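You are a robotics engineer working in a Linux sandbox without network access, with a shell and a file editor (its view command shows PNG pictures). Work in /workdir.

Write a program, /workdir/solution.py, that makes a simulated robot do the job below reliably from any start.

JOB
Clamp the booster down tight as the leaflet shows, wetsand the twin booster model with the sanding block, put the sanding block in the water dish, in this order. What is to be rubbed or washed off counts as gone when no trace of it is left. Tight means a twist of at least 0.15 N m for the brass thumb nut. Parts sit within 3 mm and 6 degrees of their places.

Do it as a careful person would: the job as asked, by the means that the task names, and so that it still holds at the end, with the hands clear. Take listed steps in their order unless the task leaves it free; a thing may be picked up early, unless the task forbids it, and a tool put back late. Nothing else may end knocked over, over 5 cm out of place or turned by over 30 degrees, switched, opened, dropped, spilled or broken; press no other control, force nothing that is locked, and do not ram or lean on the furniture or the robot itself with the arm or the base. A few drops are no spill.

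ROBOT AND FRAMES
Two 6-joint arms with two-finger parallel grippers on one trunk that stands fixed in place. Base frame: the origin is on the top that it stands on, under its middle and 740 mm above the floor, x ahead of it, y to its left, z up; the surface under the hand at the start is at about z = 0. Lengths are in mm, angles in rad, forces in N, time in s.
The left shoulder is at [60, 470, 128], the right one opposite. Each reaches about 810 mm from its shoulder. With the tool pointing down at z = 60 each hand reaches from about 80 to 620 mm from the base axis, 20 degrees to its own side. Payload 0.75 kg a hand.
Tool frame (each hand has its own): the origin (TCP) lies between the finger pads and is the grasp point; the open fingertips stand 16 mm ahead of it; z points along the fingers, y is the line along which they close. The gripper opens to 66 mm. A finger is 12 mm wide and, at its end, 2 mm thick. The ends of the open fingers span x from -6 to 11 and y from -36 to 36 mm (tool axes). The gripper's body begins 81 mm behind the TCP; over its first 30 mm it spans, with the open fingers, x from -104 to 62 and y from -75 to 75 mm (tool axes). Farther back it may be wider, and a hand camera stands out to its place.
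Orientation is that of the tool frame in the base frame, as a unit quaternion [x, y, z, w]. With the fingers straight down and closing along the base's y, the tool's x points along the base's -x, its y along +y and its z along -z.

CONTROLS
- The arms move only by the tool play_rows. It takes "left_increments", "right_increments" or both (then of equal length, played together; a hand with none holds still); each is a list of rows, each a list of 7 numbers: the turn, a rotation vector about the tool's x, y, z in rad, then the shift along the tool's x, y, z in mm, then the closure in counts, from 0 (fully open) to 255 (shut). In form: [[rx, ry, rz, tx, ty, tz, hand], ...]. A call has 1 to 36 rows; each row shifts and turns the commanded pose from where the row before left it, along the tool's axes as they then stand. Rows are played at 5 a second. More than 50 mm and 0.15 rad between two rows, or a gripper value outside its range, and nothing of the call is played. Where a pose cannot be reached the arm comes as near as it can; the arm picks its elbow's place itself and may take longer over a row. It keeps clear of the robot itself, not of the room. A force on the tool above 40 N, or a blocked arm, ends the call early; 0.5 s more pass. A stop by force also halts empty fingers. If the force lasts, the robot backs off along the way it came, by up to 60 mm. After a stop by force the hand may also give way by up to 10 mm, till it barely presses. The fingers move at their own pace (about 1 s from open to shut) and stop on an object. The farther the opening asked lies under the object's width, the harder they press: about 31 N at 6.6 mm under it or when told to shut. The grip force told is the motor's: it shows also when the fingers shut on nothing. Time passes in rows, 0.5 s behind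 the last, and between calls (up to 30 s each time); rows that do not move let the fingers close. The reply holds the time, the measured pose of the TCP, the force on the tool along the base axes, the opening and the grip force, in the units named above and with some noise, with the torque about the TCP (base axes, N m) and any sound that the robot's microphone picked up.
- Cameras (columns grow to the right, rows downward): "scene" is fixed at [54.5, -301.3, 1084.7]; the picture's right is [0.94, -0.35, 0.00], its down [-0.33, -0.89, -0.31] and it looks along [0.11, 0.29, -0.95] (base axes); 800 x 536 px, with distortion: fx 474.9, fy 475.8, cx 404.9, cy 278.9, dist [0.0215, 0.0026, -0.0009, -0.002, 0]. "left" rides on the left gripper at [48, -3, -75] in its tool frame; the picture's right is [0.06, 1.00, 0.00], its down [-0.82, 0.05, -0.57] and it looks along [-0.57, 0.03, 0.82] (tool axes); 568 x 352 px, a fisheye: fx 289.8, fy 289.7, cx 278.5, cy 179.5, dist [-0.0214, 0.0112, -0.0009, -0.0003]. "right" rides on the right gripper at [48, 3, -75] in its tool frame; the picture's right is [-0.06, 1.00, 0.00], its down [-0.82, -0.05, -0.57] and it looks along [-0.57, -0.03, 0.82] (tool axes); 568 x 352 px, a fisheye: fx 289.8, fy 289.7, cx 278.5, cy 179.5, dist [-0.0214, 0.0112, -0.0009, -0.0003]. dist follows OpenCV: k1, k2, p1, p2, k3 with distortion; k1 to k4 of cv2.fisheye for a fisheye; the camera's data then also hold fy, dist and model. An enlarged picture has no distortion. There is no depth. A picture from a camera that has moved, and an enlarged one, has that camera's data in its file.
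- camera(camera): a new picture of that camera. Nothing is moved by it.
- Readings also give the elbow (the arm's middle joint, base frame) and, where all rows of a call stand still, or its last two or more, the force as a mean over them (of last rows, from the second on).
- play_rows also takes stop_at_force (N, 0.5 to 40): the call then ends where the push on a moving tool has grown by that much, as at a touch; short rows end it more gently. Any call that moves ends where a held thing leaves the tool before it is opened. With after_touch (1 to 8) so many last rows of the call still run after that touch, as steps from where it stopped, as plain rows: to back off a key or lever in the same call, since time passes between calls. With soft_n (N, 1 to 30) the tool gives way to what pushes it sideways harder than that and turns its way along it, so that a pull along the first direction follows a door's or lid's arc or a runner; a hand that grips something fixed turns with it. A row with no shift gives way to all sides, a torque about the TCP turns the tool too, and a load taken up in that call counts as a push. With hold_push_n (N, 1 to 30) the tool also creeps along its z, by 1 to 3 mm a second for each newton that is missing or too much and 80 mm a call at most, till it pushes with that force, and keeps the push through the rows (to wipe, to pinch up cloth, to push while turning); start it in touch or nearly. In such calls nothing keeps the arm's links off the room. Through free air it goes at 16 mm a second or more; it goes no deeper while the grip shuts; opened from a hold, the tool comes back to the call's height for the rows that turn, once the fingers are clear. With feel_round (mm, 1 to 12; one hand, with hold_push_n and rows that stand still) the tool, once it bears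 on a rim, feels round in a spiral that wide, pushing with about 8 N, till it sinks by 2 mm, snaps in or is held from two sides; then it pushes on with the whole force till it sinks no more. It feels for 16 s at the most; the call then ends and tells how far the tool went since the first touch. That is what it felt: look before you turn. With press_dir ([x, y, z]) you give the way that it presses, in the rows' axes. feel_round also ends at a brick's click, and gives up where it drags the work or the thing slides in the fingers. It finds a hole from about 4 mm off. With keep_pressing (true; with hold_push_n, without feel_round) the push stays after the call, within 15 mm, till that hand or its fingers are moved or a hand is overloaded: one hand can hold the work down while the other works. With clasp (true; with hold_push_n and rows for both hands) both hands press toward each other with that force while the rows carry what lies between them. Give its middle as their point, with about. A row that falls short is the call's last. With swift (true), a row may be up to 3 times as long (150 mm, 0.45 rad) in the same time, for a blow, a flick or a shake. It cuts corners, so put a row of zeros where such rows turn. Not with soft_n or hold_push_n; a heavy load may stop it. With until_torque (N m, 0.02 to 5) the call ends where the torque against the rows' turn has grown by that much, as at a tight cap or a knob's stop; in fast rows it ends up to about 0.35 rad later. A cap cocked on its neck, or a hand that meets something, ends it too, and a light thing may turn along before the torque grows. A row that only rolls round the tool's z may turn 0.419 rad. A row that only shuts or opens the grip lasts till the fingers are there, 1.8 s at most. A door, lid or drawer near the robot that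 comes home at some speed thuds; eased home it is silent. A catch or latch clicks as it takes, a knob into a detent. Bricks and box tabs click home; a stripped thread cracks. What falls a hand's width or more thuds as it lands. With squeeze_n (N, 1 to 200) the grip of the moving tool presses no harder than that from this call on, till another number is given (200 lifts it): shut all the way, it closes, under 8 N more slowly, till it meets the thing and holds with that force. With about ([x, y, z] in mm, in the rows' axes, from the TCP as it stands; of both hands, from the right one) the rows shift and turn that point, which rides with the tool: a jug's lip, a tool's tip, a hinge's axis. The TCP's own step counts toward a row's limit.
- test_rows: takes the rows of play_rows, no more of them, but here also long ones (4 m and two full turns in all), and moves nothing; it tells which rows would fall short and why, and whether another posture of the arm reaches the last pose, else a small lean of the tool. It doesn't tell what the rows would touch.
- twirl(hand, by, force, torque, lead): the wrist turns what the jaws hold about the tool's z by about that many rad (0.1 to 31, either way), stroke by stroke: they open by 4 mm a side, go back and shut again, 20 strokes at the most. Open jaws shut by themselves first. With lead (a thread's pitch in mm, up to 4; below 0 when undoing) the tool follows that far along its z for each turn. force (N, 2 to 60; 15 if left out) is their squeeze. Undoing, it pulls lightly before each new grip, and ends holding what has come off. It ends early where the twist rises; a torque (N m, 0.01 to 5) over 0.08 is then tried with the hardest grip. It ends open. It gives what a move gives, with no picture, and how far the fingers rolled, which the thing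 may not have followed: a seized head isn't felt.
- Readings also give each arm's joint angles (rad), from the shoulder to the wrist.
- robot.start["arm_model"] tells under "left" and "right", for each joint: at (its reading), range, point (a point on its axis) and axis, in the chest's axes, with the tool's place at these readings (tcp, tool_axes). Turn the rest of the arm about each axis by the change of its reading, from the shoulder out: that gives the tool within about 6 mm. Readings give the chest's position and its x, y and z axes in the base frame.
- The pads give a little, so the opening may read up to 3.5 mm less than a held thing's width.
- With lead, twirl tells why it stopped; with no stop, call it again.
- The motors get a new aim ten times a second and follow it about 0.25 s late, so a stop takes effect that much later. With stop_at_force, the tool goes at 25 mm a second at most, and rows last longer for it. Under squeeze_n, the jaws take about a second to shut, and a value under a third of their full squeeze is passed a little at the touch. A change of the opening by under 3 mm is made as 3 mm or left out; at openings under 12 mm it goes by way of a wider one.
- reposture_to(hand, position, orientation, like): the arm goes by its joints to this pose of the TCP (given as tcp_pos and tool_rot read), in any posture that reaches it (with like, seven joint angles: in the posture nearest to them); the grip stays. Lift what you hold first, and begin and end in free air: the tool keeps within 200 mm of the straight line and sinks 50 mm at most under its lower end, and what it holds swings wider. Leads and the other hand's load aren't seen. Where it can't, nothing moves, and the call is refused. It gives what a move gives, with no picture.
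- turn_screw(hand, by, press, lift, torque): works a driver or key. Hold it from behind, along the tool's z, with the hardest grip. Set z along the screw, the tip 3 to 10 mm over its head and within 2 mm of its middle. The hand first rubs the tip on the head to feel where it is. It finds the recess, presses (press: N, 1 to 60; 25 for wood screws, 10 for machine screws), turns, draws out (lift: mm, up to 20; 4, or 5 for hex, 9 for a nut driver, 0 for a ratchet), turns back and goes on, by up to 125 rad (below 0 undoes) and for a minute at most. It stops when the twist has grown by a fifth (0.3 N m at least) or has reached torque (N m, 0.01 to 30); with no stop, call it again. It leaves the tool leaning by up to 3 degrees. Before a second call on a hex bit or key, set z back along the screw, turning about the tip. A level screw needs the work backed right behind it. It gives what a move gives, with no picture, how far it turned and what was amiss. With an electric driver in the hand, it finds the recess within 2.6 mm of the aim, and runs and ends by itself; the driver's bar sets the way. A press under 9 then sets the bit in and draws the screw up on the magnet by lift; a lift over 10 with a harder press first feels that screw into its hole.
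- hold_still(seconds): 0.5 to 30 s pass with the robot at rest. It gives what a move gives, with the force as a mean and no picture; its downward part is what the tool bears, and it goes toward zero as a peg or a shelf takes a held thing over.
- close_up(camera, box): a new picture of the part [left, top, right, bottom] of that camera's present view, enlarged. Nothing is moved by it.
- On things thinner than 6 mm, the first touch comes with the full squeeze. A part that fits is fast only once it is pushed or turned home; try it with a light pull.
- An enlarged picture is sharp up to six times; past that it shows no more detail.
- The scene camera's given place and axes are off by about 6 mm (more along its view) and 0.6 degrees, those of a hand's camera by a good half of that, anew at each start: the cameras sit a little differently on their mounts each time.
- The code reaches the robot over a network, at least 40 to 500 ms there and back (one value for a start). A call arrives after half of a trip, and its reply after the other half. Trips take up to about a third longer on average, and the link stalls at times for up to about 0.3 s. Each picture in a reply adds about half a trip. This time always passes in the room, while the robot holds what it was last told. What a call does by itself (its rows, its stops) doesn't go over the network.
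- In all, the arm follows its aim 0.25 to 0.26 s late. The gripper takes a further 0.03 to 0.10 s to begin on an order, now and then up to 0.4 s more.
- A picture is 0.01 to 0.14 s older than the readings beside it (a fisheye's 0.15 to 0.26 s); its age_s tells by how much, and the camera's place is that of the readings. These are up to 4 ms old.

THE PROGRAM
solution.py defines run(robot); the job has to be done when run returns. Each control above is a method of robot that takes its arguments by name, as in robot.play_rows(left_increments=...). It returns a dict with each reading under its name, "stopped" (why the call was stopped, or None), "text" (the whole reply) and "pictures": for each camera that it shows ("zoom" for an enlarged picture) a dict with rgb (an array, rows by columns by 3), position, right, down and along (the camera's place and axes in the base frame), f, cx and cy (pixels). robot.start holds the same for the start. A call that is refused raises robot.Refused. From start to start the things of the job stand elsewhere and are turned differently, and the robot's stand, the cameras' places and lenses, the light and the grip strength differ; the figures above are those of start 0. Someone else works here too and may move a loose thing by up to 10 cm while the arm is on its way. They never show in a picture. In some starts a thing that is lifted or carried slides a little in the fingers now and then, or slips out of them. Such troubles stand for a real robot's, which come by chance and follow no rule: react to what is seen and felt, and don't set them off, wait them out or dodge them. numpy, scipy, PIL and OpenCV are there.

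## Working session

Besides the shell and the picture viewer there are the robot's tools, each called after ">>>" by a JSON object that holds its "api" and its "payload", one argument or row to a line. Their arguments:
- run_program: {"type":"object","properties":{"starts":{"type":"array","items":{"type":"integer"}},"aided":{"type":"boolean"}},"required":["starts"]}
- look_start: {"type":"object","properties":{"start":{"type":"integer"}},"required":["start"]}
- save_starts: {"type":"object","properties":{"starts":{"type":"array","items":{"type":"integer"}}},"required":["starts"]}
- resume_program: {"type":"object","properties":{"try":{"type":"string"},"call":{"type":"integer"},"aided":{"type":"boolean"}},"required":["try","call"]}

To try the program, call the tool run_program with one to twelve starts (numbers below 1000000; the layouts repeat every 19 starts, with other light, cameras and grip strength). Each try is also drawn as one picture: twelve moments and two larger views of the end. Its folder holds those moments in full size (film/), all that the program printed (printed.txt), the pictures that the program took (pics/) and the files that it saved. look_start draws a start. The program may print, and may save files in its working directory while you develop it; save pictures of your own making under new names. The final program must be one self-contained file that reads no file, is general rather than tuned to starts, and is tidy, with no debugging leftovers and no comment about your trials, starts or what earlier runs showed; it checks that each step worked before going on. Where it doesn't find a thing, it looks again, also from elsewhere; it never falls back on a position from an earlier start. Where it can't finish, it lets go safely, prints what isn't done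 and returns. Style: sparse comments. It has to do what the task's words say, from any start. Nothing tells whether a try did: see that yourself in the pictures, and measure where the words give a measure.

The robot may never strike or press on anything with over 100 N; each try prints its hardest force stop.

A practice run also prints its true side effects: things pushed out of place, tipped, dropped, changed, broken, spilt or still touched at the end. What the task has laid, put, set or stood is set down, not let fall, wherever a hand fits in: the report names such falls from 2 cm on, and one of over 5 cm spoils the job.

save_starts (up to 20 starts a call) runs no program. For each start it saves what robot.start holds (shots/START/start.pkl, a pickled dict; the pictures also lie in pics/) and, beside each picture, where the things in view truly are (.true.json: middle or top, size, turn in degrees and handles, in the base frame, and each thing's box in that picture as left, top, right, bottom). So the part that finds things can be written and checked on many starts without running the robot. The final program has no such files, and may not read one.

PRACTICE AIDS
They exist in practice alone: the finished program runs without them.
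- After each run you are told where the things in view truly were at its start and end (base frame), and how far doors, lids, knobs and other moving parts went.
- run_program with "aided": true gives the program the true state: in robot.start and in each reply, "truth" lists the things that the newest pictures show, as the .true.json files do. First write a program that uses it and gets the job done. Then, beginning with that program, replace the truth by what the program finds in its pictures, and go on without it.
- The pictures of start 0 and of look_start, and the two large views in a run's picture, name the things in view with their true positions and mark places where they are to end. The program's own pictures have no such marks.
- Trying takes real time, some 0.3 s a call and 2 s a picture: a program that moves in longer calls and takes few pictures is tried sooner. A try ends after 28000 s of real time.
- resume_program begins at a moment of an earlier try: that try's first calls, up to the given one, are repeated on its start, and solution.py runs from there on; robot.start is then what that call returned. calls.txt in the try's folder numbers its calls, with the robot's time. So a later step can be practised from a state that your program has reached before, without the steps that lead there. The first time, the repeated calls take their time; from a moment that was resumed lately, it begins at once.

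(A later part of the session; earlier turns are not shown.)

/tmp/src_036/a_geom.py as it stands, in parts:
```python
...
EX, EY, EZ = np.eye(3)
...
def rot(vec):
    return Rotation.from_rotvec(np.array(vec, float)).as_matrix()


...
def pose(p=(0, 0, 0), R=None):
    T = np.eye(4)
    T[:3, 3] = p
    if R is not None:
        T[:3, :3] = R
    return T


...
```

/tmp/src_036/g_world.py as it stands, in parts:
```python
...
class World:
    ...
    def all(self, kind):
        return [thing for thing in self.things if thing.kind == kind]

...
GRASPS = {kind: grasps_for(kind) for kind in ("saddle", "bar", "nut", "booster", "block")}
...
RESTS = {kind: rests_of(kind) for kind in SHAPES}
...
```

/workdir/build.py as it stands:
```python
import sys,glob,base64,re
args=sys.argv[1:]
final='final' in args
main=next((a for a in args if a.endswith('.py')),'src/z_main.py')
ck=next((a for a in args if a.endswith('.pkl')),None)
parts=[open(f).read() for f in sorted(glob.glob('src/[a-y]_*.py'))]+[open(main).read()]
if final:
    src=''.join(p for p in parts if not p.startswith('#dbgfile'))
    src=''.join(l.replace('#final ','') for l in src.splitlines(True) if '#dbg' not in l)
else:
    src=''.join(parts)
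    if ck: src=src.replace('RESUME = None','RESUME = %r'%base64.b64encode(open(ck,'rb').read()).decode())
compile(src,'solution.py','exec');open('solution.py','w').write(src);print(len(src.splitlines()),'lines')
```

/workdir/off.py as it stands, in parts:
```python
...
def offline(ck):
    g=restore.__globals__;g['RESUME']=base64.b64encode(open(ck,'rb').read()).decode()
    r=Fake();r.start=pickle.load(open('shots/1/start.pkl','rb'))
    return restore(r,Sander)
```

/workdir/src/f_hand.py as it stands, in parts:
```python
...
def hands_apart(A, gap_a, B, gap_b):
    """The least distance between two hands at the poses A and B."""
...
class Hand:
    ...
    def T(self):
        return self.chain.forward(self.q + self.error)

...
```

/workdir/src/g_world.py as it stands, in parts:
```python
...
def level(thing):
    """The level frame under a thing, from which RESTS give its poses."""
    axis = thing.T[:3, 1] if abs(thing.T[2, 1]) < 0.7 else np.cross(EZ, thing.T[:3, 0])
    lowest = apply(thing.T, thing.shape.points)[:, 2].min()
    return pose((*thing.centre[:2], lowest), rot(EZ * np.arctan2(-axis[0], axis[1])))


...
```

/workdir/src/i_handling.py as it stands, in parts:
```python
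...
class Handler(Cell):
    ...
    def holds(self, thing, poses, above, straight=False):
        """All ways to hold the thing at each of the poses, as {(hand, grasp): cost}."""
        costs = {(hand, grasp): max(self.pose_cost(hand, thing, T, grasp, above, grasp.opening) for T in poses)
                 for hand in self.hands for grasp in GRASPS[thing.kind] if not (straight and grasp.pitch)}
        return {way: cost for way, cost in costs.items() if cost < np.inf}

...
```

```bash
cd /workdir && cat src/j_job.py src/k_sanding.py src/y_dbg.py src/z_main.py
```

```text
# ---------------------------------------------------------------- the job

SEATS = [("saddle", shift(x, 0, SADDLE_SEAT), PIN_TIP if x == 0 else STUD_TIP) for x in (0, -STUD_X, STUD_X)]
SEATS += [("booster", shift(z=BOOSTER_SEAT), 50.0)]
SEATS += [("bar", shift(x, 0, BAR_SEAT), STUD_TIP - 12) for x in (-STUD_X, STUD_X)]
SEATS += [("nut", shift(x, 0, NUT_SEAT), STUD_TIP) for x in (-STUD_X, STUD_X)]
ROLL = 2.4
TIGHT = 0.22


class Job(Handler):
    def sight(self, hand, seat):
        """Finds the plate and the load in one picture."""
        plate = self.world.plate
        hand.load.T = hand.T @ hand.hold
        reach = 130 if hand.load.kind == "booster" else 75
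        around = apply(plate.T @ shift(*seat[:2, 3]), list(itertools.product((-reach, reach), (-60, 60), (PLATE_TOP,))))
        view = hand.look(np.vstack([around, hand.load.outline()]))
        self.check_hold(hand, view)
        self.observe(hand, plate, view)

    def over(self, hand, seat, height):
        """The tool pose that holds the load over its seat, its underside that high on the plate."""
        return self.world.plate.T @ shift(z=height - seat[2, 3]) @ seat @ inv(hand.hold)

    def plate_in_sight(self, hand, T):
        """How much of the plate the hand's camera would see past its load from T."""
        hand.lens.T = T @ hand.mount
        hand.lens.blockers = [(hand.load.shape, T @ hand.hold, 1.0), (finger_shape(round(hand.gap)), T @ FINGERS, 1.0)]
        return len(edge_points(hand.lens, SHAPES["plate"], self.world.plate.T)[0])

    def line_up(self, hand, seat, entry):
        """Brings the load just over the place where it enters. If it slips from here on, it may fall into its seat."""
        if hand.load.kind == "booster":
            top = self.over(hand, seat, STUD_TIP + 20)
            beside = [hand.lifted(top @ shift(x, y), 5) for x in (0, 40) for y in (-100, -70, 70, 100)]
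            beside = [T for T in beside if hand.joints(T) is not None and self.world.clearance(T, hand.gap, [hand.load]) > 10]
            self.travel(hand, max(beside + [top], key=lambda T: self.plate_in_sight(hand, T)))
            self.sight(hand, seat)
            self.travel(hand, self.over(hand, seat, STUD_TIP + 12))
            hand.load.seat = seat
            self.check_hold(hand)
            hand.settle(self.over(hand, seat, STUD_TIP + 4), 0.8)
            if not hand.go_on(self.over(hand, seat, entry + 6), 5, stop_at_force=10):
                raise Mishap("the booster does not pass the studs")
        else:
            self.travel(hand, self.over(hand, seat, entry + 14))
            hand.load.seat = seat
            self.sight(hand, seat)
            hand.move(self.over(hand, seat, entry + 6), 5)
            self.sight(hand, seat)
        hand.settle(self.over(hand, seat, entry + 3), 0.5)

    def press_home(self, hand, seat, within):
        home, down = self.world.plate.T @ seat, -self.world.plate.T[:3, 2]
        for options in ({}, {}, {"feel_round": 4}, {}, {"feel_round": 4}):
            hand.press(5, 0 if options else self.height_over(hand, home), down, **options)
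            dbg('pressed', offset(hand.T @ hand.hold, home) * [1, 1, 1, 57, 57, 57])  #dbg
            if self.height_over(hand, home) < within:
                return
        raise Mishap(f"the {hand.load.kind} does not go down to its seat")

    def look_at_seat(self, hand, thing, turns=(0,)):
        """The fit of the thing on or over its seat, and whether it is in its place."""
        plate = self.world.plate
        thing.T = plate.T @ thing.seat
        view = hand.look(thing.outline(6 if len(turns) == 1 else 30))
        view.blockers = self.blockers(view, thing) + [(plate.shape, plate.T, 0.5)]
        starts = [thing.T @ shift(x, y, z) for x, y in ((0, 0), (2, 0), (-2, 0), (0, 2), (0, -2)) for z in (0, 6)]
        fit = best_fit(view, thing.shape, starts, belief((2, 2, 3), 1), thing.T)
        if len(turns) > 1 and fit.score < 0.6:
            starts = sweep(view, thing.shape, [thing.T @ shift(z=z) @ turn(EZ, a * DEG) for a in turns for z in (0, 7, 14)], 5)
            fit = max(fit, best_fit(view, thing.shape, starts or [thing.T], belief(3, 6)), key=lambda fit: fit.score)
        miss = offset(inv(plate.T) @ fit.T, thing.seat)
        dbg_fit(view, thing, fit, 'seat', miss * [1, 1, 1, 57, 57, 57])  #dbg
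        near = norm(miss[:2]) < 5 and (thing.kind == "nut" or miss[2] < 6 and norm(miss[3:]) < 6 * DEG)
        return fit, near and fit.score > (0.35 if thing.kind == "nut" else 0.45)

    def sits(self, thing, hand=None):
        """Whether the thing is in its place, in doubt seen from several sides. If it is not, it counts as loose."""
        if hand and self.look_at_seat(hand, thing)[1]:
            return True
        point, fits = (self.world.plate.T @ thing.seat)[:3, 3], []
        hand = self.use(hand or self.hands[int(point[1] < 0)])
        for goal in self.viewpoints(hand, point, 3):
            self.travel(hand, goal)
            with contextlib.suppress(Mishap):
                self.observe(hand, self.world.plate)
            fit, good = self.look_at_seat(hand, thing, range(-90, 90, 5))
            if good:
                return True
            fits.append(fit)
        best = max(fits, key=lambda fit: fit.score)
        thing.seat, thing.T = None, best.T
        if best.score < 0.55:
            raise Mishap(f"the {thing.kind} is not in its place")
        return False

    def stroke_nut(self, hand, nut, angle, **options):
        """Rolls the wrist by up to that angle, after taking a new grip if it is near its end."""
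        way = np.sign(angle)
        if way * hand.rolled > ROLL - 0.3:
            hand.open(hand.grasp.opening - 4)
            hand.roll(-way * ROLL - hand.rolled)
            drop = hand.T[2, 3] - (self.world.plate.T @ nut.seat @ hand.grasp.T)[2, 3] - 2
            if abs(drop) > 1:
                hand.go_on(moved(hand.T, -0.7 * drop * EZ), 3)
            hand.shut()
        if abs(hand.gap - hand.grasp.width) > 3:
            raise Mishap("the nut is not between the fingers")
        if nut.turned < 4 and way > 0:
            options.update(hand.pressing(2, -EZ))
        before = hand.rolled
        done = hand.roll(way * min(abs(angle), ROLL - way * before), **options)
        nut.turned += hand.rolled - before
        dbg('nut', round(nut.turned, 1), 'at', hand.T[:3, 3], 'f', hand.force, 'twist %.2f' % hand.twist(), hand.gap)  #dbg
        return done

    def tighten(self, hand, nut):
        """Turns the nut down, in smaller steps as its twist rises. If it jams at the start, it is backed off."""
        idle, twist, last = [0.04], 0.0, nut.turned + 64
        for _ in range(70):
            step = 0.35 if twist > 0.08 else 1.4 if nut.turned > 27 else 2 * ROLL
            stopped = not self.stroke_nut(hand, nut, step, until_torque=0.3) and "torque" in (hand.reply["stopped"] or "")
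            twist = hand.twist(3 if twist > 0.08 else 1) - np.median(idle)
            if stopped or twist > TIGHT:
                if nut.turned > 24:
                    return
                while nut.turned > -2 and self.stroke_nut(hand, nut, -2 * ROLL):
                    twist = 0.0
            elif nut.turned < 27:
                idle.append(hand.twist())
            if nut.turned > last:
                break
        raise Mishap("the nut does not get tight")

    def bring(self, kind, seat, entry):
        """Puts the nearest loose thing of the kind on the seat, and gives it and the hand that still grips it."""
        thing = min((t for t in self.world.all(kind) if t.seat is None), key=lambda t: norm(t.centre - self.world.plate.centre))
        seats = [seat, seat @ HALF_TURN]
        hand, i = self.fetch(thing, [[self.world.plate.T @ s] for s in seats], STUD_TIP + 14 - seat[2, 3])
        self.line_up(hand, seats[i], entry)
        self.press_home(hand, seats[i], 13 if kind == "nut" else 4.3)
        return thing, hand

    def grip_again(self, nut):
        nut.T, nut.doubt = self.world.plate.T @ shift(z=3) @ nut.seat, 8.0
        ways = self.holds(nut, [nut.T], 20, straight=True)
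        hand, grasp = min(ways, key=ways.get)
        if not self.grip(hand, nut, grasp):
            raise Mishap("no hand reaches the nut on its stud")
        return hand

    def fit(self, kind, seat, entry):
        """Fits a thing on the seat, going on from where an earlier attempt has left it."""
        thing = next((t for t in self.world.all(kind) if t.seat is not None and norm(offset(t.seat, seat)[:3]) < 1), None)
        there = thing and (thing.turned > 4 or self.sits(thing))
        if kind == "nut":
            thing, hand = (thing, self.grip_again(thing)) if there else self.bring(kind, seat, entry)
            hand.load = None
            self.tighten(hand, thing)
            return self.release(hand, 45)
        for _ in range(3):
            if there:
                return
            thing, hand = self.bring(kind, seat, entry)
            self.release(hand, 45)
            there = self.sits(thing, hand)
        if not there:
            raise Mishap(f"the {kind} does not stay in its place")


# ---------------------------------------------------------------- wet sanding

ZONES = [(y, ends) for y in (TUBE_Y, -TUBE_Y) for ends in ((-40, -8), (22, 44))]
LIGHT_PUSH = 3.7
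RUBBING = 3600.0


def grain(view, booster):
    """The fine pattern on top of both tubes, unrolled at 3 px a mm, without their seams."""
    x, angle = np.meshgrid(np.arange(-65 * 3, 73 * 3) / 3, np.arange(-30, 31) / 3 / TUBE_R)
    strips = []
    for y in (TUBE_Y, -TUBE_Y):
        points = apply(booster, np.stack([x, y + TUBE_R * np.sin(angle), TUBE_R * (1 + np.cos(angle))], -1))
        strip = np.log(sample(view.rgb.mean(2).astype(np.float32), view.pixels(points)) + 10)
        strip = cv2.GaussianBlur(strip, (0, 0), 0.9) - cv2.GaussianBlur(strip, (0, 0), 4.5)
        strip -= cv2.blur(strip, (36, 1))
        seams = strip[9:-9].mean(0)
        strips.append((strip - seams) * ~ndimage.binary_dilation(np.abs(seams) > 0.02, iterations=6))
    return np.array(strips)


def traces(before, after):
    """For five stretches of each tube, the share of its first specks that is still there."""
    shares = np.zeros((2, 5))
    for tube, k in np.ndindex(shares.shape):
        first, second = before[:, tube, 9:-9, 12 + 78 * k:90 + 78 * k]
        match = cv2.matchTemplate(after[:, tube, :, 78 * k:102 + 78 * k].mean(0), (first + second) / 2, cv2.TM_CCORR)
        shares[tube, k] = match.max() / max((first * second).sum(), 1e-6)
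    return shares


class Sander(Job):
    def __init__(self, robot):
        super().__init__(robot)
        self.specks, self.zones = None, list(ZONES)
        self.facing, self.touch_height = np.eye(4), 4.0

    def photograph(self):
        """Two pictures of the tubes' grain from the scene camera."""
        for hand in self.hands:
            self.park(hand, 0)
        booster, whole = self.world.all("booster")[0], View(self.robot.start["pictures"]["scene"])
        middle = whole.pixels(booster.centre - self.scene_shift)
        box = np.clip([middle - whole.size / 12, middle + whole.size / 12], 0, whole.size).astype(int).ravel().tolist()
        views = [View(self.robot.close_up(camera="scene", box=box)["pictures"]["zoom"]) for _ in range(2)]
        for view in views:
            view.T = moved(view.T, self.scene_shift)
        fit = self.find(views[0], self.world.plate)
        dbg_snap(views, booster.T, fit.T @ booster.seat)  #dbg
        if fit.score < 0.35:
            raise Mishap("the plate is not where it was seen")
        return np.array([grain(view, fit.T @ booster.seat) for view in views])

    def on_tube(self, x, y, height=0.0):
        """The block's pose on a tube, a little to the outside to clear the struts between them."""
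        return self.world.all("booster")[0].T @ shift(x, y + 2 * np.sign(y), 2 * TUBE_R + height)

    def take_block(self):
        block = self.world.all("block")[0]
        for hand in self.hands:
            if hand.load is block:
                self.check_hold(hand)
                if norm(offset(hand.hold, inv(hand.grasp.T)) * [1, 1, 1, 20, 20, 20]) < 6:
                    return hand
                self.put_aside(hand)
        facings = [np.eye(4), HALF_TURN]
        hand, i = self.fetch(block, [[self.on_tube(x, y) @ facing for y, ends in ZONES for x in ends] for facing in facings], 30)
        self.facing = facings[i]
        return hand

    def in_dish(self, hand):
        """The block's pose on the dish's floor that suits the wrist best."""
        floor = self.world.all("dish")[0].T @ shift(z=DISH_FLOOR)
        poses = [floor @ turn(EZ, a * DEG) for a in range(0, 360, 10)]
        joints = [hand.joints(moved(T @ inv(hand.hold), 70 * EZ), 7, 0.2) for T in poses]
        ways = [(abs(q[5] - hand.q[5]), T) for q, T in zip(joints, poses) if q is not None]
        if not ways:
            raise Mishap(f"the {hand.side} arm does not reach the dish")
        return min(ways, key=lambda item: item[0])[1]

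    def over_dish(self, hand):
        dish = self.world.all("dish")[0]
        self.travel(self.use(hand), moved(self.in_dish(hand) @ inv(hand.hold), 70 * EZ))
        view = hand.look(np.vstack([dish.outline(dish.doubt), apply(hand.T @ hand.hold, hand.load.shape.points)]))
        self.check_hold(hand, view)
        self.observe(hand, dish, view)
        goal = self.in_dish(hand)
        hand.move(moved(goal @ inv(hand.hold), 40 * EZ), 10)
        return goal

    def dip(self, hand):
        goal = self.over_dish(hand) @ inv(hand.hold)
        hand.move(moved(goal, 3 * EZ), 8)
        self.robot.hold_still(seconds=1)
        hand.move(moved(goal, 45 * EZ), 8)

    def rub(self, hand, y, ends, push):
        """Short strokes, their height steered by how much more the tool bears than on the same stroke in free air."""
        def tool(x, aside=0.0, height=0.0):
            return self.on_tube(x, y + aside, height) @ self.facing @ inv(hand.hold)

        self.travel(hand, tool(np.mean(ends), height=45))
        self.sight(hand, np.eye(4))
        inward = unit((hand.chain.shoulder - hand.T[:3, 3]) * [1, 1, 0]) @ self.on_tube(0, 0)[:3, :3]
        # The slant keeps shoulder and elbow sliding, so that their friction is the same on each stroke.
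        track = np.linspace(*(ends if inward[0] > 0 else ends[::-1]), 6), np.linspace(-4, 4, 6) * inward[1]
        poses = [tool(*spot) for spot in zip(*track)]
        # Pushed away from the shoulder, the block tends to dig in.
        strokes, pushes, gains = (poses, poses[::-1]), (push, push - 1), (0.4, 0.2)
        clear = (self.touch_height + 5) * EZ
        hand.move(moved(poses[0], clear + 2 * EZ), 7)
        leads, idle, bears, work = np.tile(clear + EZ, (2, 1)), np.zeros(2), np.zeros(2), 0.0
        for number in range(100):
            way = number % 2
            order = [way, 1 - way, way] if work > 500 and bears.max() < push + 2 else [way]
            force = hand.stroke([(strokes[k], leads[k]) for k in order])[2]
            miss = offset(strokes[way][-1], hand.T)[:3]
            if number < 6:
                leads[way] += 0.7 * (miss + clear)
                idle[way] = force if number < 4 else (force + idle[way]) / 2
                continue
            bears[way] = force - idle[way]
            leads[way, :2] = np.clip(leads[way, :2] + 0.4 * miss[:2], -12, 12)
            if bears.max() < 1:
                leads[:, 2] -= 0.6
            else:
                leads[way, 2] += np.clip(gains[way] * (bears[way] - pushes[way]), -1, 3)
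                work += np.clip(bears[order], 0, push).sum() * np.ptp(ends)
            dbg('rub', number, len(order), 'bears %.1f' % bears[way], 'miss', miss, 'lead', leads[way], round(work))  #dbg
            if miss[2] > 8 or work > RUBBING:
                break
        hand.move(moved(hand.T, 25 * EZ), 8, free=False)
        if work <= RUBBING:
            self.touch_height = 4.0
            raise Mishap("the block does not bear on the tube")
        self.touch_height = max(-miss[2], 0)

    def sand(self):
        if self.specks is None:
            self.specks = self.photograph()
        for number in range(4):
            while self.zones:
                hand = self.take_block()
                self.dip(hand)
                self.rub(hand, *self.zones[0], LIGHT_PUSH + 0.3 * number)
                self.zones.pop(0)
                checkpoint(self, 'zone')  #dbg
            left = traces(self.specks, self.photograph())
            dbg('traces', (100 * left).round().tolist())  #dbg
            self.zones = [zone for zone, share in zip(ZONES, left[:, [[0, 1, 2], [2, 3, 4]]].max(-1).ravel()) if share > 0.3]
            if not self.zones:
                return
        print("sanding: specks may be left on the booster")

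    def block_in_dish(self):
        block, dish = self.world.all("block")[0], self.world.all("dish")[0]
        return norm((block.centre - dish.centre)[:2]) < 28

    def leave_block(self):
        if any(hand.load for hand in self.hands) or not self.block_in_dish():
            hand = self.take_block()
            block, goal = hand.load, self.over_dish(hand)
            hand.move(moved(goal @ inv(hand.hold), 6 * EZ), 6)
            hand.press(2, 10)
            dbg('in dish, above by', self.height_over(hand, goal))  #dbg
            self.release(hand, 60)
            self.observe(hand, block)
        if not self.block_in_dish():
            raise Mishap("the block is not in the dish")
#dbgfile
import pickle, time, base64
np.set_printoptions(precision=1, suppress=True, linewidth=220)
DBG = dict(calls=0, pics=0, fits=[], job=None, verbose=False, t=0)
def dbg(*a): print(f"[{DBG['calls']}]", *a, file=LOGFILE, flush=True)
LOGFILE = open('log.txt', 'w')
def fmt(T): return f"{T[:3,3]} ypr{Rotation.from_matrix(T[:3,:3]).as_euler('ZYX',degrees=True)}"
def dbg_call(hand, options):
    r = hand.reply
    if r['stopped'] or 'short' in r['text'] or DBG['verbose'] or set(options) - {'until_torque'}:
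        extra = [l for l in r['text'].split('\n') if not l.startswith(('t:', 'left_', 'right_', 'chest', 'stops so')) and 'joints allow' not in l]
        if not getattr(hand, 'quiet', 0): dbg(hand.side[0], {k: v for k, v in options.items() if k != 'press_dir'}, 'at', hand.T[:3, 3], 'f', hand.force, 'gap', hand.gap, ' '.join(extra)[:330])
def dbg_view(view, gap=0): view.call = DBG['calls']; view.gap = round(gap)
def dbg_fit(view, thing, fit, *more):
    DBG['fits'].append(dict(call=getattr(view, 'call', DBG['calls']), kind=thing.kind, cam=view.T.copy(), T=fit.T, guess=thing.T.copy(), score=fit.score, tool=getattr(view, 'tool', None), gap=getattr(view, 'gap', 14), blockers=[(next((k for k, s in SHAPES.items() if s is b[0]), None), b[1]) for b in view.blockers]))
    dbg('fit', thing.kind, f'{fit.score:.2f}/{fit.sight:.2f}', *(more or (fmt(fit.T), 'moved', offset(fit.T, thing.T)[:3])))
class Counted:
    def __init__(s, robot): s.r = robot; s.start = robot.start; s.Refused = robot.Refused
    def __getattr__(s, name):
        def call(**kw):
            DBG['calls'] += 1
            out = getattr(s.r, name)(**kw); DBG['t'] = out.get('t', DBG['t'])
            if 'truth' in out: DBG['truth'] = out['truth']
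            return out
        return call
KINDS = {'cradle plate': 'plate', 'twin booster model': 'booster', 'blue saddle': 'saddle', 'orange clamp bar': 'bar', 'brass thumb nut': 'nut', 'sanding block': 'block', 'water dish': 'dish', 'sanding board': 'board'}
def truth_world(world, truth):
    world.things = []
    for t in truth:
        if t['name'] in KINDS:
            th = Thing(KINDS[t['name']], pose((*t['centre'][:2], t['centre'][2] - SHAPES[KINDS[t['name']]].centre[2]), rot(EZ * t['yaw'] * DEG)), 8.0)
            if th.kind == 'board': world.board = th
            else: world.things.append(th)
def checkpoint(job, name):
    w = job.world
    keep = lambda o, skip: {k: v for k, v in vars(o).items() if k not in skip}
    state = dict(calls=DBG['calls'], name=name, board=w.board.T, things=[keep(t, ('shape',)) for t in w.things], job=keep(job, ('robot', 'world', 'hands')),
                 start={k: v for k, v in job.robot.start.items() if k in ('arm_model', 'chest position')}, lens={k: {**p, 'rgb': np.zeros((*p['rgb'].shape[:2], 0))} for k, p in job.robot.start['pictures'].items()},
                 hands=[dict(keep(h, ('robot', 'chain', 'lens', 'load', 'grasp', 'reply')), load=w.things.index(h.load) if h.load else None, grasp=vars(h.grasp) if h.load else None) for h in job.hands])
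    pickle.dump(state, open(f"ck_{DBG['calls']}.pkl", 'wb')); dbg('CHECKPOINT', name, 't', DBG['t'], 'cpu', round(time.process_time()))
def restore(robot, make):
    state = pickle.loads(base64.b64decode(RESUME))
    robot.start = {**robot.start, **state['start'], 'pictures': state['lens']}
    job = make(robot); w = job.world; DBG['calls'] = state['calls']
    w.board = Thing('board', state['board'])
    for d in state['things']:
        t = Thing(d['kind'], d['T']); vars(t).update(d); w.things.append(t)
    vars(job).update(state['job'])
    for h, d in zip(job.hands, state['hands']):
        vars(h).update(d); h.load = w.things[d['load']] if d['load'] is not None else None
        if h.load: h.grasp = Grasp((0, 0, 0), EX, 0); vars(h.grasp).update(d['grasp'])
    return job
def dbg_snap(views, T, fitted): pickle.dump(([dict(rgb=v.rgb, T=v.T, f=v.f, c=v.c) for v in views], T, fitted), open(f"snap_{DBG['calls']}.pkl", 'wb'))
def dbg_trouble(name, trouble):
    import traceback
    dbg('MISHAP', name, repr(trouble), '' if isinstance(trouble, Mishap) else traceback.format_exc()[-600:])
    pickle.dump(DBG['fits'], open('fits.pkl', 'wb'))
def dbg_end(): pickle.dump(DBG['fits'], open('fits.pkl', 'wb')); dbg('END t', DBG['t'], 'cpu', round(time.process_time()))
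RESUME = None


# ---------------------------------------------------------------- the whole job

def attempt(job, name, step, fresh):
    """Does the step. After a mishap it frees the hands, finds all things anew and tries again."""
    for number in range(7):
        try:
            if number or fresh:
                job.free_hands()
                job.survey()
            step()
            return True
        except Exception as trouble:
            print(f"{name}: {trouble}")
            dbg_trouble(name, trouble)  #dbg
    return False


def run(robot):
    robot = Counted(robot)  #dbg
    job = Sander(robot) if not RESUME else restore(robot, Sander)  #dbg
    #final job = Sander(robot)
    steps = [("finding the things", job.get_bearings)]
    steps += [(f"fitting a {kind}", functools.partial(job.fit, kind, seat, entry)) for kind, seat, entry in SEATS]
    steps += [("sanding", job.sand), ("putting the block in the dish", job.leave_block)]
    for number, (name, step) in enumerate(steps):
        if number < getattr(job, 'done', 0): continue  #dbg
        if not attempt(job, name, step, fresh=number == 0):
            print("Not done:", "; ".join(name for name, _ in steps[number:]))
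            break
        job.done = number + 1; checkpoint(job, name)  #dbg
    for hand in job.hands:
            job.free_hands()
            job.park(hand, 0)
    dbg_end()  #dbg
```

```bash
cd /workdir && cat src/c_vision.py src/d_search.py; cat off.py t24.py t22.py lg.sh ed.py
```

```text
# ---------------------------------------------------------------- pictures

class View:
    """One picture with its camera. T is the camera's pose in the base frame."""

    def __init__(self, pic):
        u, _, vt = np.linalg.svd(np.column_stack([pic["right"], pic["down"], pic["along"]]))
        self.T = pose(pic["position"], u @ vt)
        self.rgb = np.asarray(pic["rgb"])
        self.size = np.array(self.rgb.shape[1::-1])
        self.f = np.array([pic["f"], pic.get("fy", pic["f"])], float)
        self.c = np.array([pic["cx"], pic["cy"]], float)
        self.model, self.dist = pic.get("model"), pic.get("dist")
        self.blockers = []

    def pixels(self, P):
        """Pixels of points given in the base frame."""
        C = (np.asarray(P, float) - self.T[:3, 3]) @ self.T[:3, :3]
        xy = C[..., :2] / np.maximum(C[..., 2:], 1e-3)
        if self.model == "fisheye":
            r = np.maximum(norm(xy), 1e-9)[..., None]
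            a = np.arctan(r)
            xy = xy * a * np.polyval([*self.dist[::-1], 1], a * a) / r
        elif self.model:
            k1, k2, p1, p2, k3 = self.dist
            x, y = xy[..., 0], xy[..., 1]
            r2 = x * x + y * y
            k = np.polyval([k3, k2, k1, 1], r2)
            xy = np.stack([x * k + 2 * p1 * x * y + p2 * (r2 + 2 * x * x),
                           y * k + 2 * p2 * x * y + p1 * (r2 + 2 * y * y)], -1)
        return xy * self.f + self.c

    def under(self, uv, z):
        """The points at height z that the pixels show, in a picture without distortion."""
        rays = np.concatenate([(uv - self.c) / self.f, np.ones_like(uv[..., :1])], -1) @ self.T[:3, :3].T
        return self.T[:3, 3] + rays * (z - self.T[2, 3]) / rays[..., 2:]

    def inside(self, uv, margin=2):
        return ((uv >= margin) & (uv <= self.size - 1 - margin)).all(-1)

    def scale(self, p):
        """Pixels per mm near the point p."""
        return self.f[0] / max((p - self.T[:3, 3]) @ self.T[:3, 2], 20.0)

    def hidden(self, P):
        out = np.zeros(len(P), bool)
        for shape, T, grow in self.blockers:
            out |= shape.hides(apply(inv(T), P), apply(inv(T), self.T[:3, 3]), grow)
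        return out

    def smooth(self):
        return cv2.GaussianBlur(self.rgb.astype(np.float32), (0, 0), 0.7)


def tones(rgb):
    """Log brightness and two log colour ratios: a shadow changes little but the first."""
    return np.log(rgb + 28) @ np.array([[1 / 3, 1.6, 0], [1 / 3, -1.6, 1.2], [1 / 3, 0, -1.2]], np.float32)


def sample(image, uv):
    uv = uv.astype(np.float32)
    return cv2.remap(image, uv[..., 0], uv[..., 1], cv2.INTER_LINEAR, borderMode=cv2.BORDER_REPLICATE)


def edge_points(view, shape, T, count=420, cut=True):
    """Evenly spread visible edge points (shape frame), their tangents and weights."""
    eye = apply(inv(T), view.T[:3, 3])
    a, b, weight = shape.seen_edges(eye)
    span = norm(np.cross(b - a, unit((a + b) / 2 - eye))) / norm((a + b) / 2 - eye) * weight
    total = np.r_[0, np.cumsum(span)]
    at = (np.arange(count) + 0.5) / count * total[-1]
    i = np.clip(np.searchsorted(total, at) - 1, 0, len(a) - 1)
    P = a[i] + (b - a)[i] * ((at - total[i]) / np.maximum(span[i], 1e-12))[:, None]
    world, keep = apply(T, P), ~shape.hides(P, eye)
    if cut:
        keep &= view.inside(view.pixels(world), 3) & ((world - view.T[:3, 3]) @ view.T[:3, 2] > 15) & ~view.hidden(world)
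    return P[keep], unit(b - a)[i][keep], np.minimum(weight[i][keep], 1.0)


def edge_frames(view, T, P, tangent):
    uv = view.pixels(apply(T, P))
    along = unit(view.pixels(apply(T, P + 0.1 * tangent)) - uv)
    return uv, along, along[:, ::-1] * [1, -1]


def edge_peaks(view, uv, along, across, reach, gains, keep=4):
    """The clearest picture edges across each model edge: signed distances (px) and clarity (0 to 1)."""
    s = np.arange(-reach - 2, reach + 3, dtype=float)
    grid = uv[:, None] + s[None, :, None] * across[:, None]
    lines = [sample(view.smooth, grid + k * along[:, None]) for k in (-1.5, 0, 1.5)]
    mean = sum(lines) / 3
    step, tone = norm(mean[:, 2:] - mean[:, :-2]), tones(mean)
    before, here, after = step[:, :-2], step[:, 1:-1], step[:, 2:]
    contrast = norm((tone[:, 3:-1] - tone[:, 1:-3]) * gains)
    sideways = norm((tones(lines[2]) - tones(lines[0]))[:, 2:-2] * gains)
    strength = np.maximum(contrast - 0.7 * sideways - 0.012, 0) * ((here >= before) & (here > after))
    fine = 0.5 * (before - after) / np.minimum(before - 2 * here + after, -1e-9)
    place = s[2:-2] + np.clip(fine, -0.5, 0.5)
    best = np.argsort(-strength, axis=1)[:, :keep]
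    strength = np.take_along_axis(strength, best, 1)
    return np.take_along_axis(place, best, 1), strength ** 2 / (strength ** 2 + 0.07 ** 2)


def pixel_rates(view, T, P, across):
    """How far each edge point moves across its edge (px) per unit of a nudge of T."""
    world = apply(T, P)
    uv = view.pixels(world)
    rates = np.stack([((view.pixels(world + 0.05 * e) - uv) * across).sum(1) / 0.05 for e in np.eye(3)], 1)
    return np.c_[rates, np.cross(world - T[:3, 3], rates)]


class Fit:
    """A pose, the share of its edges found (in all, and in the worst direction) and in sight, and its information."""

    def __init__(self, T, score=0.0, worst=0.0, sight=0.0, info=None):
        self.T, self.score, self.worst, self.sight, self.info = T, score, worst, sight, info


def fit_edges(view, shape, T, prior, reaches=(16, 8, 4, 3), anchor=None, count=420):
    """Refines the pose T on the picture's edges. prior: 6 x 6 information of the offset from the anchor."""
    anchor = T if anchor is None else anchor
    count = int(count / np.clip(len(edge_points(view, shape, T, 100)[0]) / 80, 0.25, 1))
    for reach in reaches:
        P, tangent, weight = edge_points(view, shape, T, count)
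        if len(P) < 12:
            return Fit(T)
        uv, along, across = edge_frames(view, T, P, tangent)
        place, clarity = edge_peaks(view, uv, along, across, reach, shape.gains, 4 if reach < 10 else 6)
        J, x, start = pixel_rates(view, T, P, across), np.zeros(6), offset(T, anchor)
        for sigma in np.geomspace(reach * 0.55, max(reach * 0.16, 0.6), 7):
            miss = place - (J @ x)[:, None]
            like = clarity * np.exp(-0.5 * (miss / sigma) ** 2)
            share = like / (like.sum(1, keepdims=True) + 0.15) * weight[:, None] * 0.2 / sigma ** 2
            H = (J * share.sum(1)[:, None]).T @ J + prior
            x = x + np.linalg.solve(H, J.T @ (share * miss).sum(1) - prior @ (start + x))
        T = nudged(T, x)
    miss = place - (J @ x)[:, None]
    hit = (clarity * np.exp(-0.5 * (miss / 1.0) ** 2)).max(1)
    ways = np.arange(12) * np.pi / 12
    facing = (across @ [np.cos(ways), np.sin(ways)]) ** 4 * weight[:, None] + 1e-6
    return Fit(T, hit @ weight / weight.sum(), (hit @ facing / facing.sum(0)).min(), len(P) / count, H)


def belief(mm, degrees, axes=np.eye(3)):
    """Information matrix from standard deviations along the given axes."""
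    sigma = np.r_[np.broadcast_to(mm, 3), np.broadcast_to(degrees, 3) * DEG]
    both = np.kron(np.eye(2), axes)
    return both @ np.diag(sigma ** -2.0) @ both.T



def edge_maps(rgb, gains, zoom):
    """How clear an edge of each of eight directions lies at or next to each pixel of the resized picture."""
    small = cv2.resize(rgb, None, fx=zoom, fy=zoom, interpolation=cv2.INTER_AREA if zoom < 1 else cv2.INTER_LINEAR)
    tone = tones(cv2.GaussianBlur(small.astype(np.float32), (0, 0), 0.7)) * gains
    gx, gy = (cv2.Sobel(tone, cv2.CV_32F, *d, ksize=3, scale=0.25) for d in ((1, 0), (0, 1)))
    xx, xy, yy = (gx * gx).sum(2), (gx * gy).sum(2), (gy * gy).sum(2)
    angles = np.arange(8, dtype=np.float32) * np.pi / 8
    steps = [np.sqrt(np.abs(c * c * xx + 2 * c * s * xy + s * s * yy)) for c, s in zip(np.cos(angles), np.sin(angles))]
    maps = []
    for k in range(8):
        strength = np.maximum(steps[k] - steps[k - 4] - 0.012, 0) ** 2
        maps.append(cv2.GaussianBlur(strength / (strength + 0.07 ** 2), (0, 0), 0.6))
    return np.pad(maps, ((0, 0), (1, 1), (1, 1)))


def edge_ways(across):
    return np.round(np.arctan2(across[:, 1], across[:, 0]) * 8 / np.pi).astype(int) % 8


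def sweep(view, shape, starts, mm, keep=4):
    """The best matches among level shifts of the poses in starts, by up to mm."""
    step = max(1.3, mm / 24)
    zoom = min(1.5 / (step * view.scale(starts[0][:3, 3])), 1.0)
    line = np.arange(-(mm // step), mm // step + 1) * step
    shifts = np.stack(np.meshgrid(line, line, 0.0), -1).reshape(-1, 3)
    corners = shifts[[0, len(line) - 1, -len(line), -1], None]
    span = view.pixels(np.vstack([apply(T, shape.points) for T in starts]) + corners).reshape(-1, 2)
    low = np.clip(span.min(0) - 12, 0, view.size - 24).astype(int)
    high = np.clip(span.max(0) + 12, low + 24, view.size).astype(int)
    maps = edge_maps(view.rgb[low[1]:high[1], low[0]:high[0]], shape.gains, zoom)
    found = []
    for T in starts:
        P, tangent, weight = edge_points(view, shape, T, 150)
        if len(P) < 12:
            continue
        way = edge_ways(edge_frames(view, T, P, tangent)[2])
        uv = np.round((view.pixels(apply(T, P) + shifts[:, None]) - low + 0.5) * zoom + 0.5).astype(int)
        uv = np.clip(uv, 0, np.array(maps.shape[:0:-1]) - 1)
        score = (maps[way, uv[..., 1], uv[..., 0]] @ weight / weight.sum()).reshape(len(line), -1)
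        peaks = np.flatnonzero(score == ndimage.maximum_filter(score, 5))
        found += [(score.flat[i], moved(T, shifts[i])) for i in peaks[np.argsort(-score.flat[peaks])[:keep]]]
    return [T for _, T in sorted(found, key=lambda item: -item[0])[:keep]]


def turned(T, degrees, step=3.0):
    """T turned about the vertical in steps, by up to so many degrees either way."""
    count = int(np.ceil(degrees / step))
    return [nudged(T, np.r_[0, 0, 0, 0, 0, k * step * DEG]) for k in sorted(range(-count, count + 1), key=abs)]


def best_fit(view, shape, starts, prior, anchor=None, shakes=4):
    """The best edge fit from the starts, and from poses scattered round the leader."""
    px = view.scale(starts[0][:3, 3])
    reaches = [int(np.clip(mm * px, least, 22)) for mm, least in ((4, 6), (2, 4), (1, 3), (0.6, 3))]
    fits = [(fit_edges(view, shape, T, prior, reaches, anchor), T) for T in starts]
    best, start = max(fits, key=lambda item: item[0].score)
    noise = np.random.default_rng(0)
    spread = np.minimum(np.sqrt(np.diag(np.linalg.inv(prior))), [1.5, 1.5, 2.5, 0.06, 0.06, 0.03])
    for _ in range(shakes):
        fit = fit_edges(view, shape, nudged(best.T, noise.normal(0, spread)), prior, reaches[1:],
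                        start if anchor is None else anchor)
        best = max(best, fit, key=lambda item: item.score)
    return best


def overhead(views, low, high, px=1.5):
    """Pictures taken from one place, joined as if the camera had looked straight down on that part of the top."""
    eye = views[0].T[:3, 3]
    xs, ys = np.arange(low[0] + 1.5 / px, high[0], 4 / px), np.arange(high[1] - 1.5 / px, low[1], -4 / px)
    ground = np.stack([*np.meshgrid(xs, ys), np.zeros((len(ys), len(xs)))], -1)
    rgb, depth = np.zeros((4 * len(ys), 4 * len(xs), 3), np.uint8), np.zeros((4 * len(ys), 4 * len(xs)), np.float32)
    for view in views:
        uv = cv2.resize(view.pixels(ground).astype(np.float32), None, fx=4, fy=4)
        margin = np.minimum(uv, view.size.astype(np.float32) - 1 - uv).min(-1)
        rgb[margin > depth] = sample(view.rgb, uv)[margin > depth]
        depth = np.maximum(depth, margin)
    rgb[depth == 0] = rgb[depth > 0].mean(0)
    return View(dict(rgb=rgb, position=eye, right=EX, down=-EY, along=-EZ, f=px * eye[2],
                     cx=(eye[0] - low[0]) * px, cy=(high[1] - eye[1]) * px))


def scan(view, shape, starts, step, bonus, keep):
    """The best matches anywhere in an overhead view, among level shifts of the poses in starts."""
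    zoom = view.T[2, 3] / (view.f[0] * step)
    maps, border = edge_maps(view.rgb, shape.gains, zoom)[:, 1:-1, 1:-1], int(norm(shape.hi - shape.lo) / step) + 20
    rows, columns = maps.shape[1:]
    maps = np.pad(maps, ((0, 0), (border, border), (border, border)))
    cell = int(view.T[2, 3] * (0.1 + 0.03 * step) / step)
    score, choice = np.zeros((rows, columns), np.float32), np.zeros((rows, columns), int)

    def place(row, column):
        return view.under((np.array([column, row]) + 0.5) / zoom - 0.5, 0.0)

    for r, c in itertools.product(range(0, rows, cell), range(0, columns, cell)):
        best, chosen = score[r:r + cell, c:c + cell], choice[r:r + cell, c:c + cell]
        h, w = best.shape
        windows = np.lib.stride_tricks.sliding_window_view(maps, (h, w), (1, 2))
        for i, start in enumerate(starts):
            T = moved(start, place(r + h // 2, c + w // 2))
            P, tangent, weight = edge_points(view, shape, T, 100, cut=False)
            uv, _, across = edge_frames(view, T, P, tangent)
            u, v = np.round((uv + 0.5) * zoom - 0.5).astype(int).T + border - [[w // 2], [h // 2]]
            seen = windows[edge_ways(across), v.clip(0, windows.shape[1] - 1), u.clip(0, windows.shape[2] - 1)]
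            ways = (tangent[:, :2].T ** 2 * weight).astype(np.float32)
            here = np.sqrt(np.tensordot(ways / ways.sum(1, keepdims=True), seen, 1).prod(0))
            chosen[here > best], best[here > best] = i, here[here > best]
    score += cv2.resize(bonus, (columns, rows))
    peaks = np.argwhere(score == ndimage.maximum_filter(score, int(min(shape.hi - shape.lo) / step) * 2 + 1))
    return [moved(starts[choice[r, c]], place(r, c)) for r, c in sorted(peaks, key=lambda p: -score[p[0], p[1]])[:keep]]
from dev import *
class Fake:
    Refused=Exception
def offline(ck):
    g=restore.__globals__;g['RESUME']=base64.b64encode(open(ck,'rb').read()).decode()
    r=Fake();r.start=pickle.load(open('shots/1/start.pkl','rb'))
    return restore(r,Sander)
from off import *
c=offline('runs/036_start110/ck_66.pkl')
for kind in ('bar','saddle','nut','block'):
    th=c.world.all(kind)[0];L=level(th)
    for k,rest in enumerate(RESTS[kind][1:]):
      for xy,a in (((200,200),0.3),((400,-250),1.7)):
        th.T=pose((*xy,8),rot(EZ*a))@rest;t0=time.time()
        giv=sorted(c.holds(th,[th.T],20).items(),key=lambda i:i[1])
        print(kind,k+1,len(giv),end=' ')
        try: c.meeting(th,giv)
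        except Mishap as e: print(e)
        if time.time()-t0>3: print('slow',time.time()-t0)
    th.T=L@RESTS[kind][0]
from dev import *
C=[]
find_all.__globals__["dbg"]=lambda *a:C.append(a[3:])
def first_scene(d):
    calls=[l.split() for l in open(d+'/calls.txt')]
    k=next(i for i,c in enumerate(calls) if 'close_up' in c);n=0
    while k+n<len(calls) and 'close_up' in calls[k+n]: n+=1
    files=sorted(glob.glob(d+'/pics/*_zoom.png'),key=lambda p:int(os.path.basename(p).split('_')[0]))[:n]
    return overhead([View(loadpic(f)) for f in files],(0,-590),(600,510))
if __name__=='__main__':
  ims=[]
  for d in sorted(glob.glob(sys.argv[1])):
    v=first_scene(d);w=World();w.board=find_board(v);print(d,'board',fmt(w.board.T))
    for kind,n in COUNTS.items():
        f=find_all(v,w,kind,n);w.things+=f
        if len(f)<n or any(t.T[2,2]<.9 for t in f): print("  ",kind,len(f),[round(float(t.T[2,2]),1) for t in f]," ".join(f"{c[0]:.2f}/{c[1]:.2f}" for c in sorted(C,reverse=True)[:n+2]))
        C.clear()
    v.blockers=[];ims.append(np.ascontiguousarray(np.rot90(draw(v,[(t.shape,t.T) for t in w.things]))))
  sheet(ims,'v/m.png',3,660)
#!/bin/bash
grep -v -E "candidate|survey|adjust|tips" runs/$1*/log.txt | sed -E 's/ypr//; s/ +/ /g; s/the commanded pose now.*//; s/\[ /[/g' | grep -v -E "${2:-zzzz}" | cut -c1-${3:-180}
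def sub(p,*pairs):
    p='/workdir/src/'+p;s=open(p).read()
    for a,b in zip(pairs[::2],pairs[1::2]):
        assert s.count(a)==1,(p,a,s.count(a));s=s.replace(a,b)
    open(p,'w').write(s)
def block(p,start,end,new):
    p='/workdir/src/'+p;s=open(p).read();a=s.index(start);b=s.index(end,a+1) if end else len(s)
    open(p,'w').write(s[:a]+new+s[b:])
```

```bash
cd /workdir && python build.py && cat dev.py && cat > t25.py <<'E'
from off import *
c=offline('runs/036_start110/ck_66.pkl')
print(c.hands[0].chain.range, c.hands[0].chain.shoulder)
for kind in ('bar','saddle','nut','block'):
    th=c.world.all(kind)[0];L=level(th)
    th.T=pose((200,200,8),rot(EZ*0.3))@RESTS[kind][3]
    giv=sorted(c.holds(th,[th.T],20).items(),key=lambda i:i[1])
    print(kind,[(h.side,g.pitch,round(cc,1)) for (h,g),cc in giv][:20])
    pairs=[]
    for ((giver, first), cost), second in itertools.product(giv, (g for g in GRASPS[kind] if g.upright)):
        room = hands_apart(first.T, first.opening, second.T, second.opening)
        pairs.append((room,first.T[:3,2]@second.T[:3,2],first.pitch,second.pitch,second.T[:3,3].round(),round(first.T[:3,1]@second.T[:3,1],1)))
    ok=[p for p in pairs if p[0]>3]
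    print(len(pairs),len(ok),len([p for p in ok if p[1]>-0.75]))
    for p in sorted(ok,key=lambda p:-p[1])[:8]: print('  ',np.round(p[0],1),np.round(p[1],2),p[2:])
    th.T=L@RESTS[kind][0]
E
python t25.py
```

```text
2029 lines
import json,glob,os,sys,pickle,time
import numpy as np
from PIL import Image
np.set_printoptions(precision=2,suppress=True,linewidth=200)
def load_src(pattern='/workdir/src/[a-y]_*.py'):
    src=''.join(open(f).read() for f in sorted(glob.glob(pattern))).replace("open('log.txt', 'w')","__import__('sys').stdout")
    g={'__name__':'sol'}
    exec(compile(src,'sol','exec'),g)
    return g
globals().update({k:v for k,v in load_src().items() if not k.startswith('__')})
def loadpic(path):
    j=json.load(open(path.replace('.png','.json')))
    j['rgb']=np.array(Image.open(path).convert('RGB'))
    return j
def V(run,n):
    return View(loadpic(glob.glob(f'/workdir/runs/{run}*/pics/{n:03d}_*.png')[0]))
def draw(view,items,k=1,img=None):
    img=cv2.resize(view.rgb,None,fx=k,fy=k,interpolation=cv2.INTER_CUBIC) if img is None else img
    cols=[(255,0,0),(0,255,0),(255,0,255),(0,255,255),(255,255,0)]
    for i,(shape,T) in enumerate(items):
        P,t,w=edge_points(view,shape,T,700)
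        for u in view.pixels(apply(T,P)):
            x,y=np.round((u+.5)*k-.5).astype(int)
            img[max(y,0):y+1+(k>1),max(x,0):x+1+(k>1)]=cols[i%5]
    return img
def sheet(imgs,out,cols=3,w=None):
    if w: imgs=[cv2.resize(i,(w,int(i.shape[0]*w/i.shape[1])),interpolation=cv2.INTER_AREA) for i in imgs]
    W=max(i.shape[1] for i in imgs);H=max(i.shape[0] for i in imgs)
    rows=(len(imgs)+cols-1)//cols
    M=np.zeros((H*rows,W*cols,3),np.uint8)
    for k,i in enumerate(imgs): M[(k//cols)*H:(k//cols)*H+i.shape[0],(k%cols)*W:(k%cols)*W+i.shape[1]]=i
    Image.fromarray(M).save(out)
def rectify(view,T,o,ex,ey,xr,yr,k=10,grid=5):
    xs=np.arange(xr[0],xr[1],1/k);ys=np.arange(yr[1],yr[0],-1/k)
    P=np.array(o,float)+xs[None,:,None]*np.array(ex)+ys[:,None,None]*np.array(ey)
    im=sample(view.rgb,view.pixels(apply(T,P))).copy()
    for x in range(int(np.ceil(xr[0]/grid))*grid,int(xr[1]),grid):
        c=int(round((x-xr[0])*k));im[::4,c]=(255,0,0)
        if x%(2*grid)==0: cv2.putText(im,str(x),(c+2,12),0,.4,(255,0,0),1)
    for y in range(int(np.floor(yr[1]/grid))*grid,int(yr[0]),-grid):
        c=int(round((yr[1]-y)*k));im[min(c,len(im)-1),::4]=(255,0,0)
        if y%(2*grid)==0: cv2.putText(im,str(y),(2,c-2),0,.4,(255,0,0),1)
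    return im
def fmt(T):
    return f"p={T[:3,3]} ypr={Rotation.from_matrix(T[:3,:3]).as_euler('ZYX',degrees=True)}"
def plot(series,w=300,h=200,xr=None,yr=None,title='',line=False):
    im=np.full((h,w,3),255,np.uint8)
    X=np.concatenate([np.asarray(s[0],float) for s in series]);Y=np.concatenate([np.asarray(s[1],float) for s in series])
    xr=xr or (X.min(),X.max()+1e-9);yr=yr or (Y.min(),Y.max()+1e-9)
    px=lambda x,y:(int(8+(x-xr[0])/(xr[1]-xr[0])*(w-16)),int(h-8-(y-yr[0])/(yr[1]-yr[0])*(h-24)))
    cv2.line(im,px(xr[0],0),px(xr[1],0),(200,200,200));cv2.line(im,px(0,yr[0]),px(0,yr[1]),(200,200,200))
    cols=[(220,0,0),(0,150,0),(0,0,220),(200,0,200),(0,160,160),(0,0,0)]
    for k,s in enumerate(series):
        P=[px(x,y) for x,y in zip(s[0],s[1])]
        for p in P: cv2.circle(im,p,2,cols[k%6],-1)
        if line:
            for a,b in zip(P,P[1:]): cv2.line(im,a,b,cols[k%6])
    cv2.putText(im,f'{title} x{xr[0]:.3g}..{xr[1]:.3g} y{yr[0]:.3g}..{yr[1]:.3g}',(2,11),0,.36,(0,0,0));cv2.rectangle(im,(0,0),(w-1,h-1),(0,0,0))
    return im
def rundir(run): return glob.glob(f'/workdir/runs/{run}*')[0]
def zoomfile(run,call):
    calls=[int(l.split()[0]) for l in open(rundir(run)+'/calls.txt') if 'close_up' in l]
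    files=sorted(glob.glob(rundir(run)+'/pics/*_zoom.png'),key=lambda p:int(os.path.basename(p).split('_')[0]))
    return dict(zip(calls[::-1],files[::-1]))[call]
def fitview(run,f):
    v=View(loadpic(zoomfile(run,f['call'])));v.T=f['cam'];v.tool=f['tool']
    v.blockers=[(SHAPES[k] if k else finger_shape(f.get('gap',14)),T,1.) for k,T in f['blockers']]
    return v
def fits_of(run): return pickle.load(open(rundir(run)+'/fits.pkl','rb'))
[[-3.1  3.1]
 [-1.8  1.2]
 [ 0.   3.1]
 [-3.1  3.1]
 [-1.8  2.2]
 [-3.1  3.1]] [ 60.  470.  127.9]
bar [('left', 0, 0.0), ('left', 0, np.float64(0.5)), ('left', 10, 0.8), ('left', -10, 0.8), ('left', 10, np.float64(1.3)), ('left', 20, 1.7), ('left', -20, 1.7), ('left', 20, np.float64(2.0)), ('left', 32, 2.7), ('left', 32, np.float64(2.9)), ('left', -32, np.float64(3.5)), ('right', 32, np.float64(4.9)), ('right', -32, np.float64(5.5))]
910 359 79
   4.5 -0.44 (32, 32, array([ 0., 19., 18.]), np.float64(-1.0))
   6.8 -0.44 (32, -32, array([ 0., 25., 21.]), np.float64(1.0))
   4.5 -0.44 (32, 32, array([  0., -37.,  18.]), np.float64(-1.0))
   4.5 -0.44 (32, -32, array([  0., -31.,  21.]), np.float64(1.0))
   4.5 -0.44 (32, -32, array([ 0., 31., 21.]), np.float64(1.0))
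   4.5 -0.44 (32, 32, array([ 0., 37., 18.]), np.float64(-1.0))
   6.8 -0.44 (32, -32, array([  0., -25.,  21.]), np.float64(1.0))
   4.5 -0.44 (32, 32, array([  0., -19.,  18.]), np.float64(-1.0))
saddle [('left', 0, 0.0), ('left', 0, np.float64(0.5)), ('left', 10, 0.8), ('left', -10, 0.8), ('left', 10, np.float64(1.3)), ('left', 20, 1.7), ('left', -20, 1.7), ('left', 20, np.float64(2.0)), ('left', 32, 2.7), ('left', 32, np.float64(3.2)), ('left', -32, np.float64(3.7)), ('right', 32, np.float64(4.8)), ('right', -32, np.float64(5.5))]
910 359 79
   4.5 -0.44 (32, 32, array([ 0., 19., 18.]), np.float64(-1.0))
   6.8 -0.44 (32, -32, array([ 0., 25., 21.]), np.float64(1.0))
   4.5 -0.44 (32, 32, array([  0., -37.,  18.]), np.float64(-1.0))
   4.5 -0.44 (32, -32, array([  0., -31.,  21.]), np.float64(1.0))
   4.5 -0.44 (32, -32, array([ 0., 31., 21.]), np.float64(1.0))
   4.5 -0.44 (32, 32, array([ 0., 37., 18.]), np.float64(-1.0))
   6.8 -0.44 (32, -32, array([  0., -25.,  21.]), np.float64(1.0))
   4.5 -0.44 (32, 32, array([  0., -19.,  18.]), np.float64(-1.0))
nut [('left', 0, 0.0), ('left', 0, 0.0), ('left', 0, np.float64(0.4)), ('left', 0, np.float64(0.5)), ('left', 10, 0.8), ('left', -10, 0.8), ('left', 10, 0.8), ('left', -10, 0.8), ('left', 10, np.float64(1.1)), ('left', 10, np.float64(1.3)), ('left', 0, np.float64(1.3)), ('left', -10, np.float64(1.3)), ('left', 0, np.float64(1.5)), ('left', 10, np.float64(1.6)), ('left', 20, 1.7), ('left', -20, 1.7), ('left', 20, 1.7), ('left', -20, 1.7), ('left', 20, np.float64(1.7)), ('left', 0, np.float64(2.0))]
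4200 2074 200
   3.8 -0.58 (-32, 32, array([ 5.,  0., 18.]), np.float64(0.5))
   3.7 -0.58 (-32, -32, array([ 6.,  0., 21.]), np.float64(-0.5))
   3.1 -0.58 (32, 32, array([ 5.,  0., 18.]), np.float64(-0.5))
   3.7 -0.58 (32, -32, array([ 6.,  0., 21.]), np.float64(0.5))
   3.7 -0.58 (32, -32, array([-6.,  0., 21.]), np.float64(0.5))
   3.1 -0.58 (32, 32, array([-5.,  0., 18.]), np.float64(-0.5))
   3.1 -0.58 (32, 32, array([-5.,  3., 18.]), np.float64(-0.5))
   3.7 -0.58 (32, -32, array([-5.,  3., 21.]), np.float64(0.5))
block [('left', 0, 0.0), ('left', 0, np.float64(0.5)), ('left', 10, 0.8), ('left', -10, 0.8), ('left', 10, np.float64(1.3)), ('left', 20, 1.7), ('left', -20, 1.7), ('left', 20, np.float64(2.0)), ('left', 32, 2.7), ('left', 32, 2.7), ('left', -32, 2.7), ('right', 32, np.float64(4.9)), ('right', -32, np.float64(5.5))]
182 182 20
   16.2 -0.72 (32, 32, array([ 9.,  0., 22.]), np.float64(0.0))
   16.0 -0.72 (32, -32, array([-3.,  0., 25.]), np.float64(0.0))
   16.2 -0.72 (32, 32, array([-9.,  0., 22.]), np.float64(0.0))
   16.0 -0.72 (32, -32, array([ 3.,  0., 25.]), np.float64(0.0))
   16.2 -0.72 (32, 32, array([ 9.,  0., 22.]), np.float64(0.0))
   16.0 -0.72 (32, -32, array([-3.,  0., 25.]), np.float64(0.0))
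   16.2 -0.72 (32, 32, array([-9.,  0., 22.]), np.float64(0.0))
   16.0 -0.72 (32, -32, array([ 3.,  0., 25.]), np.float64(0.0))
```

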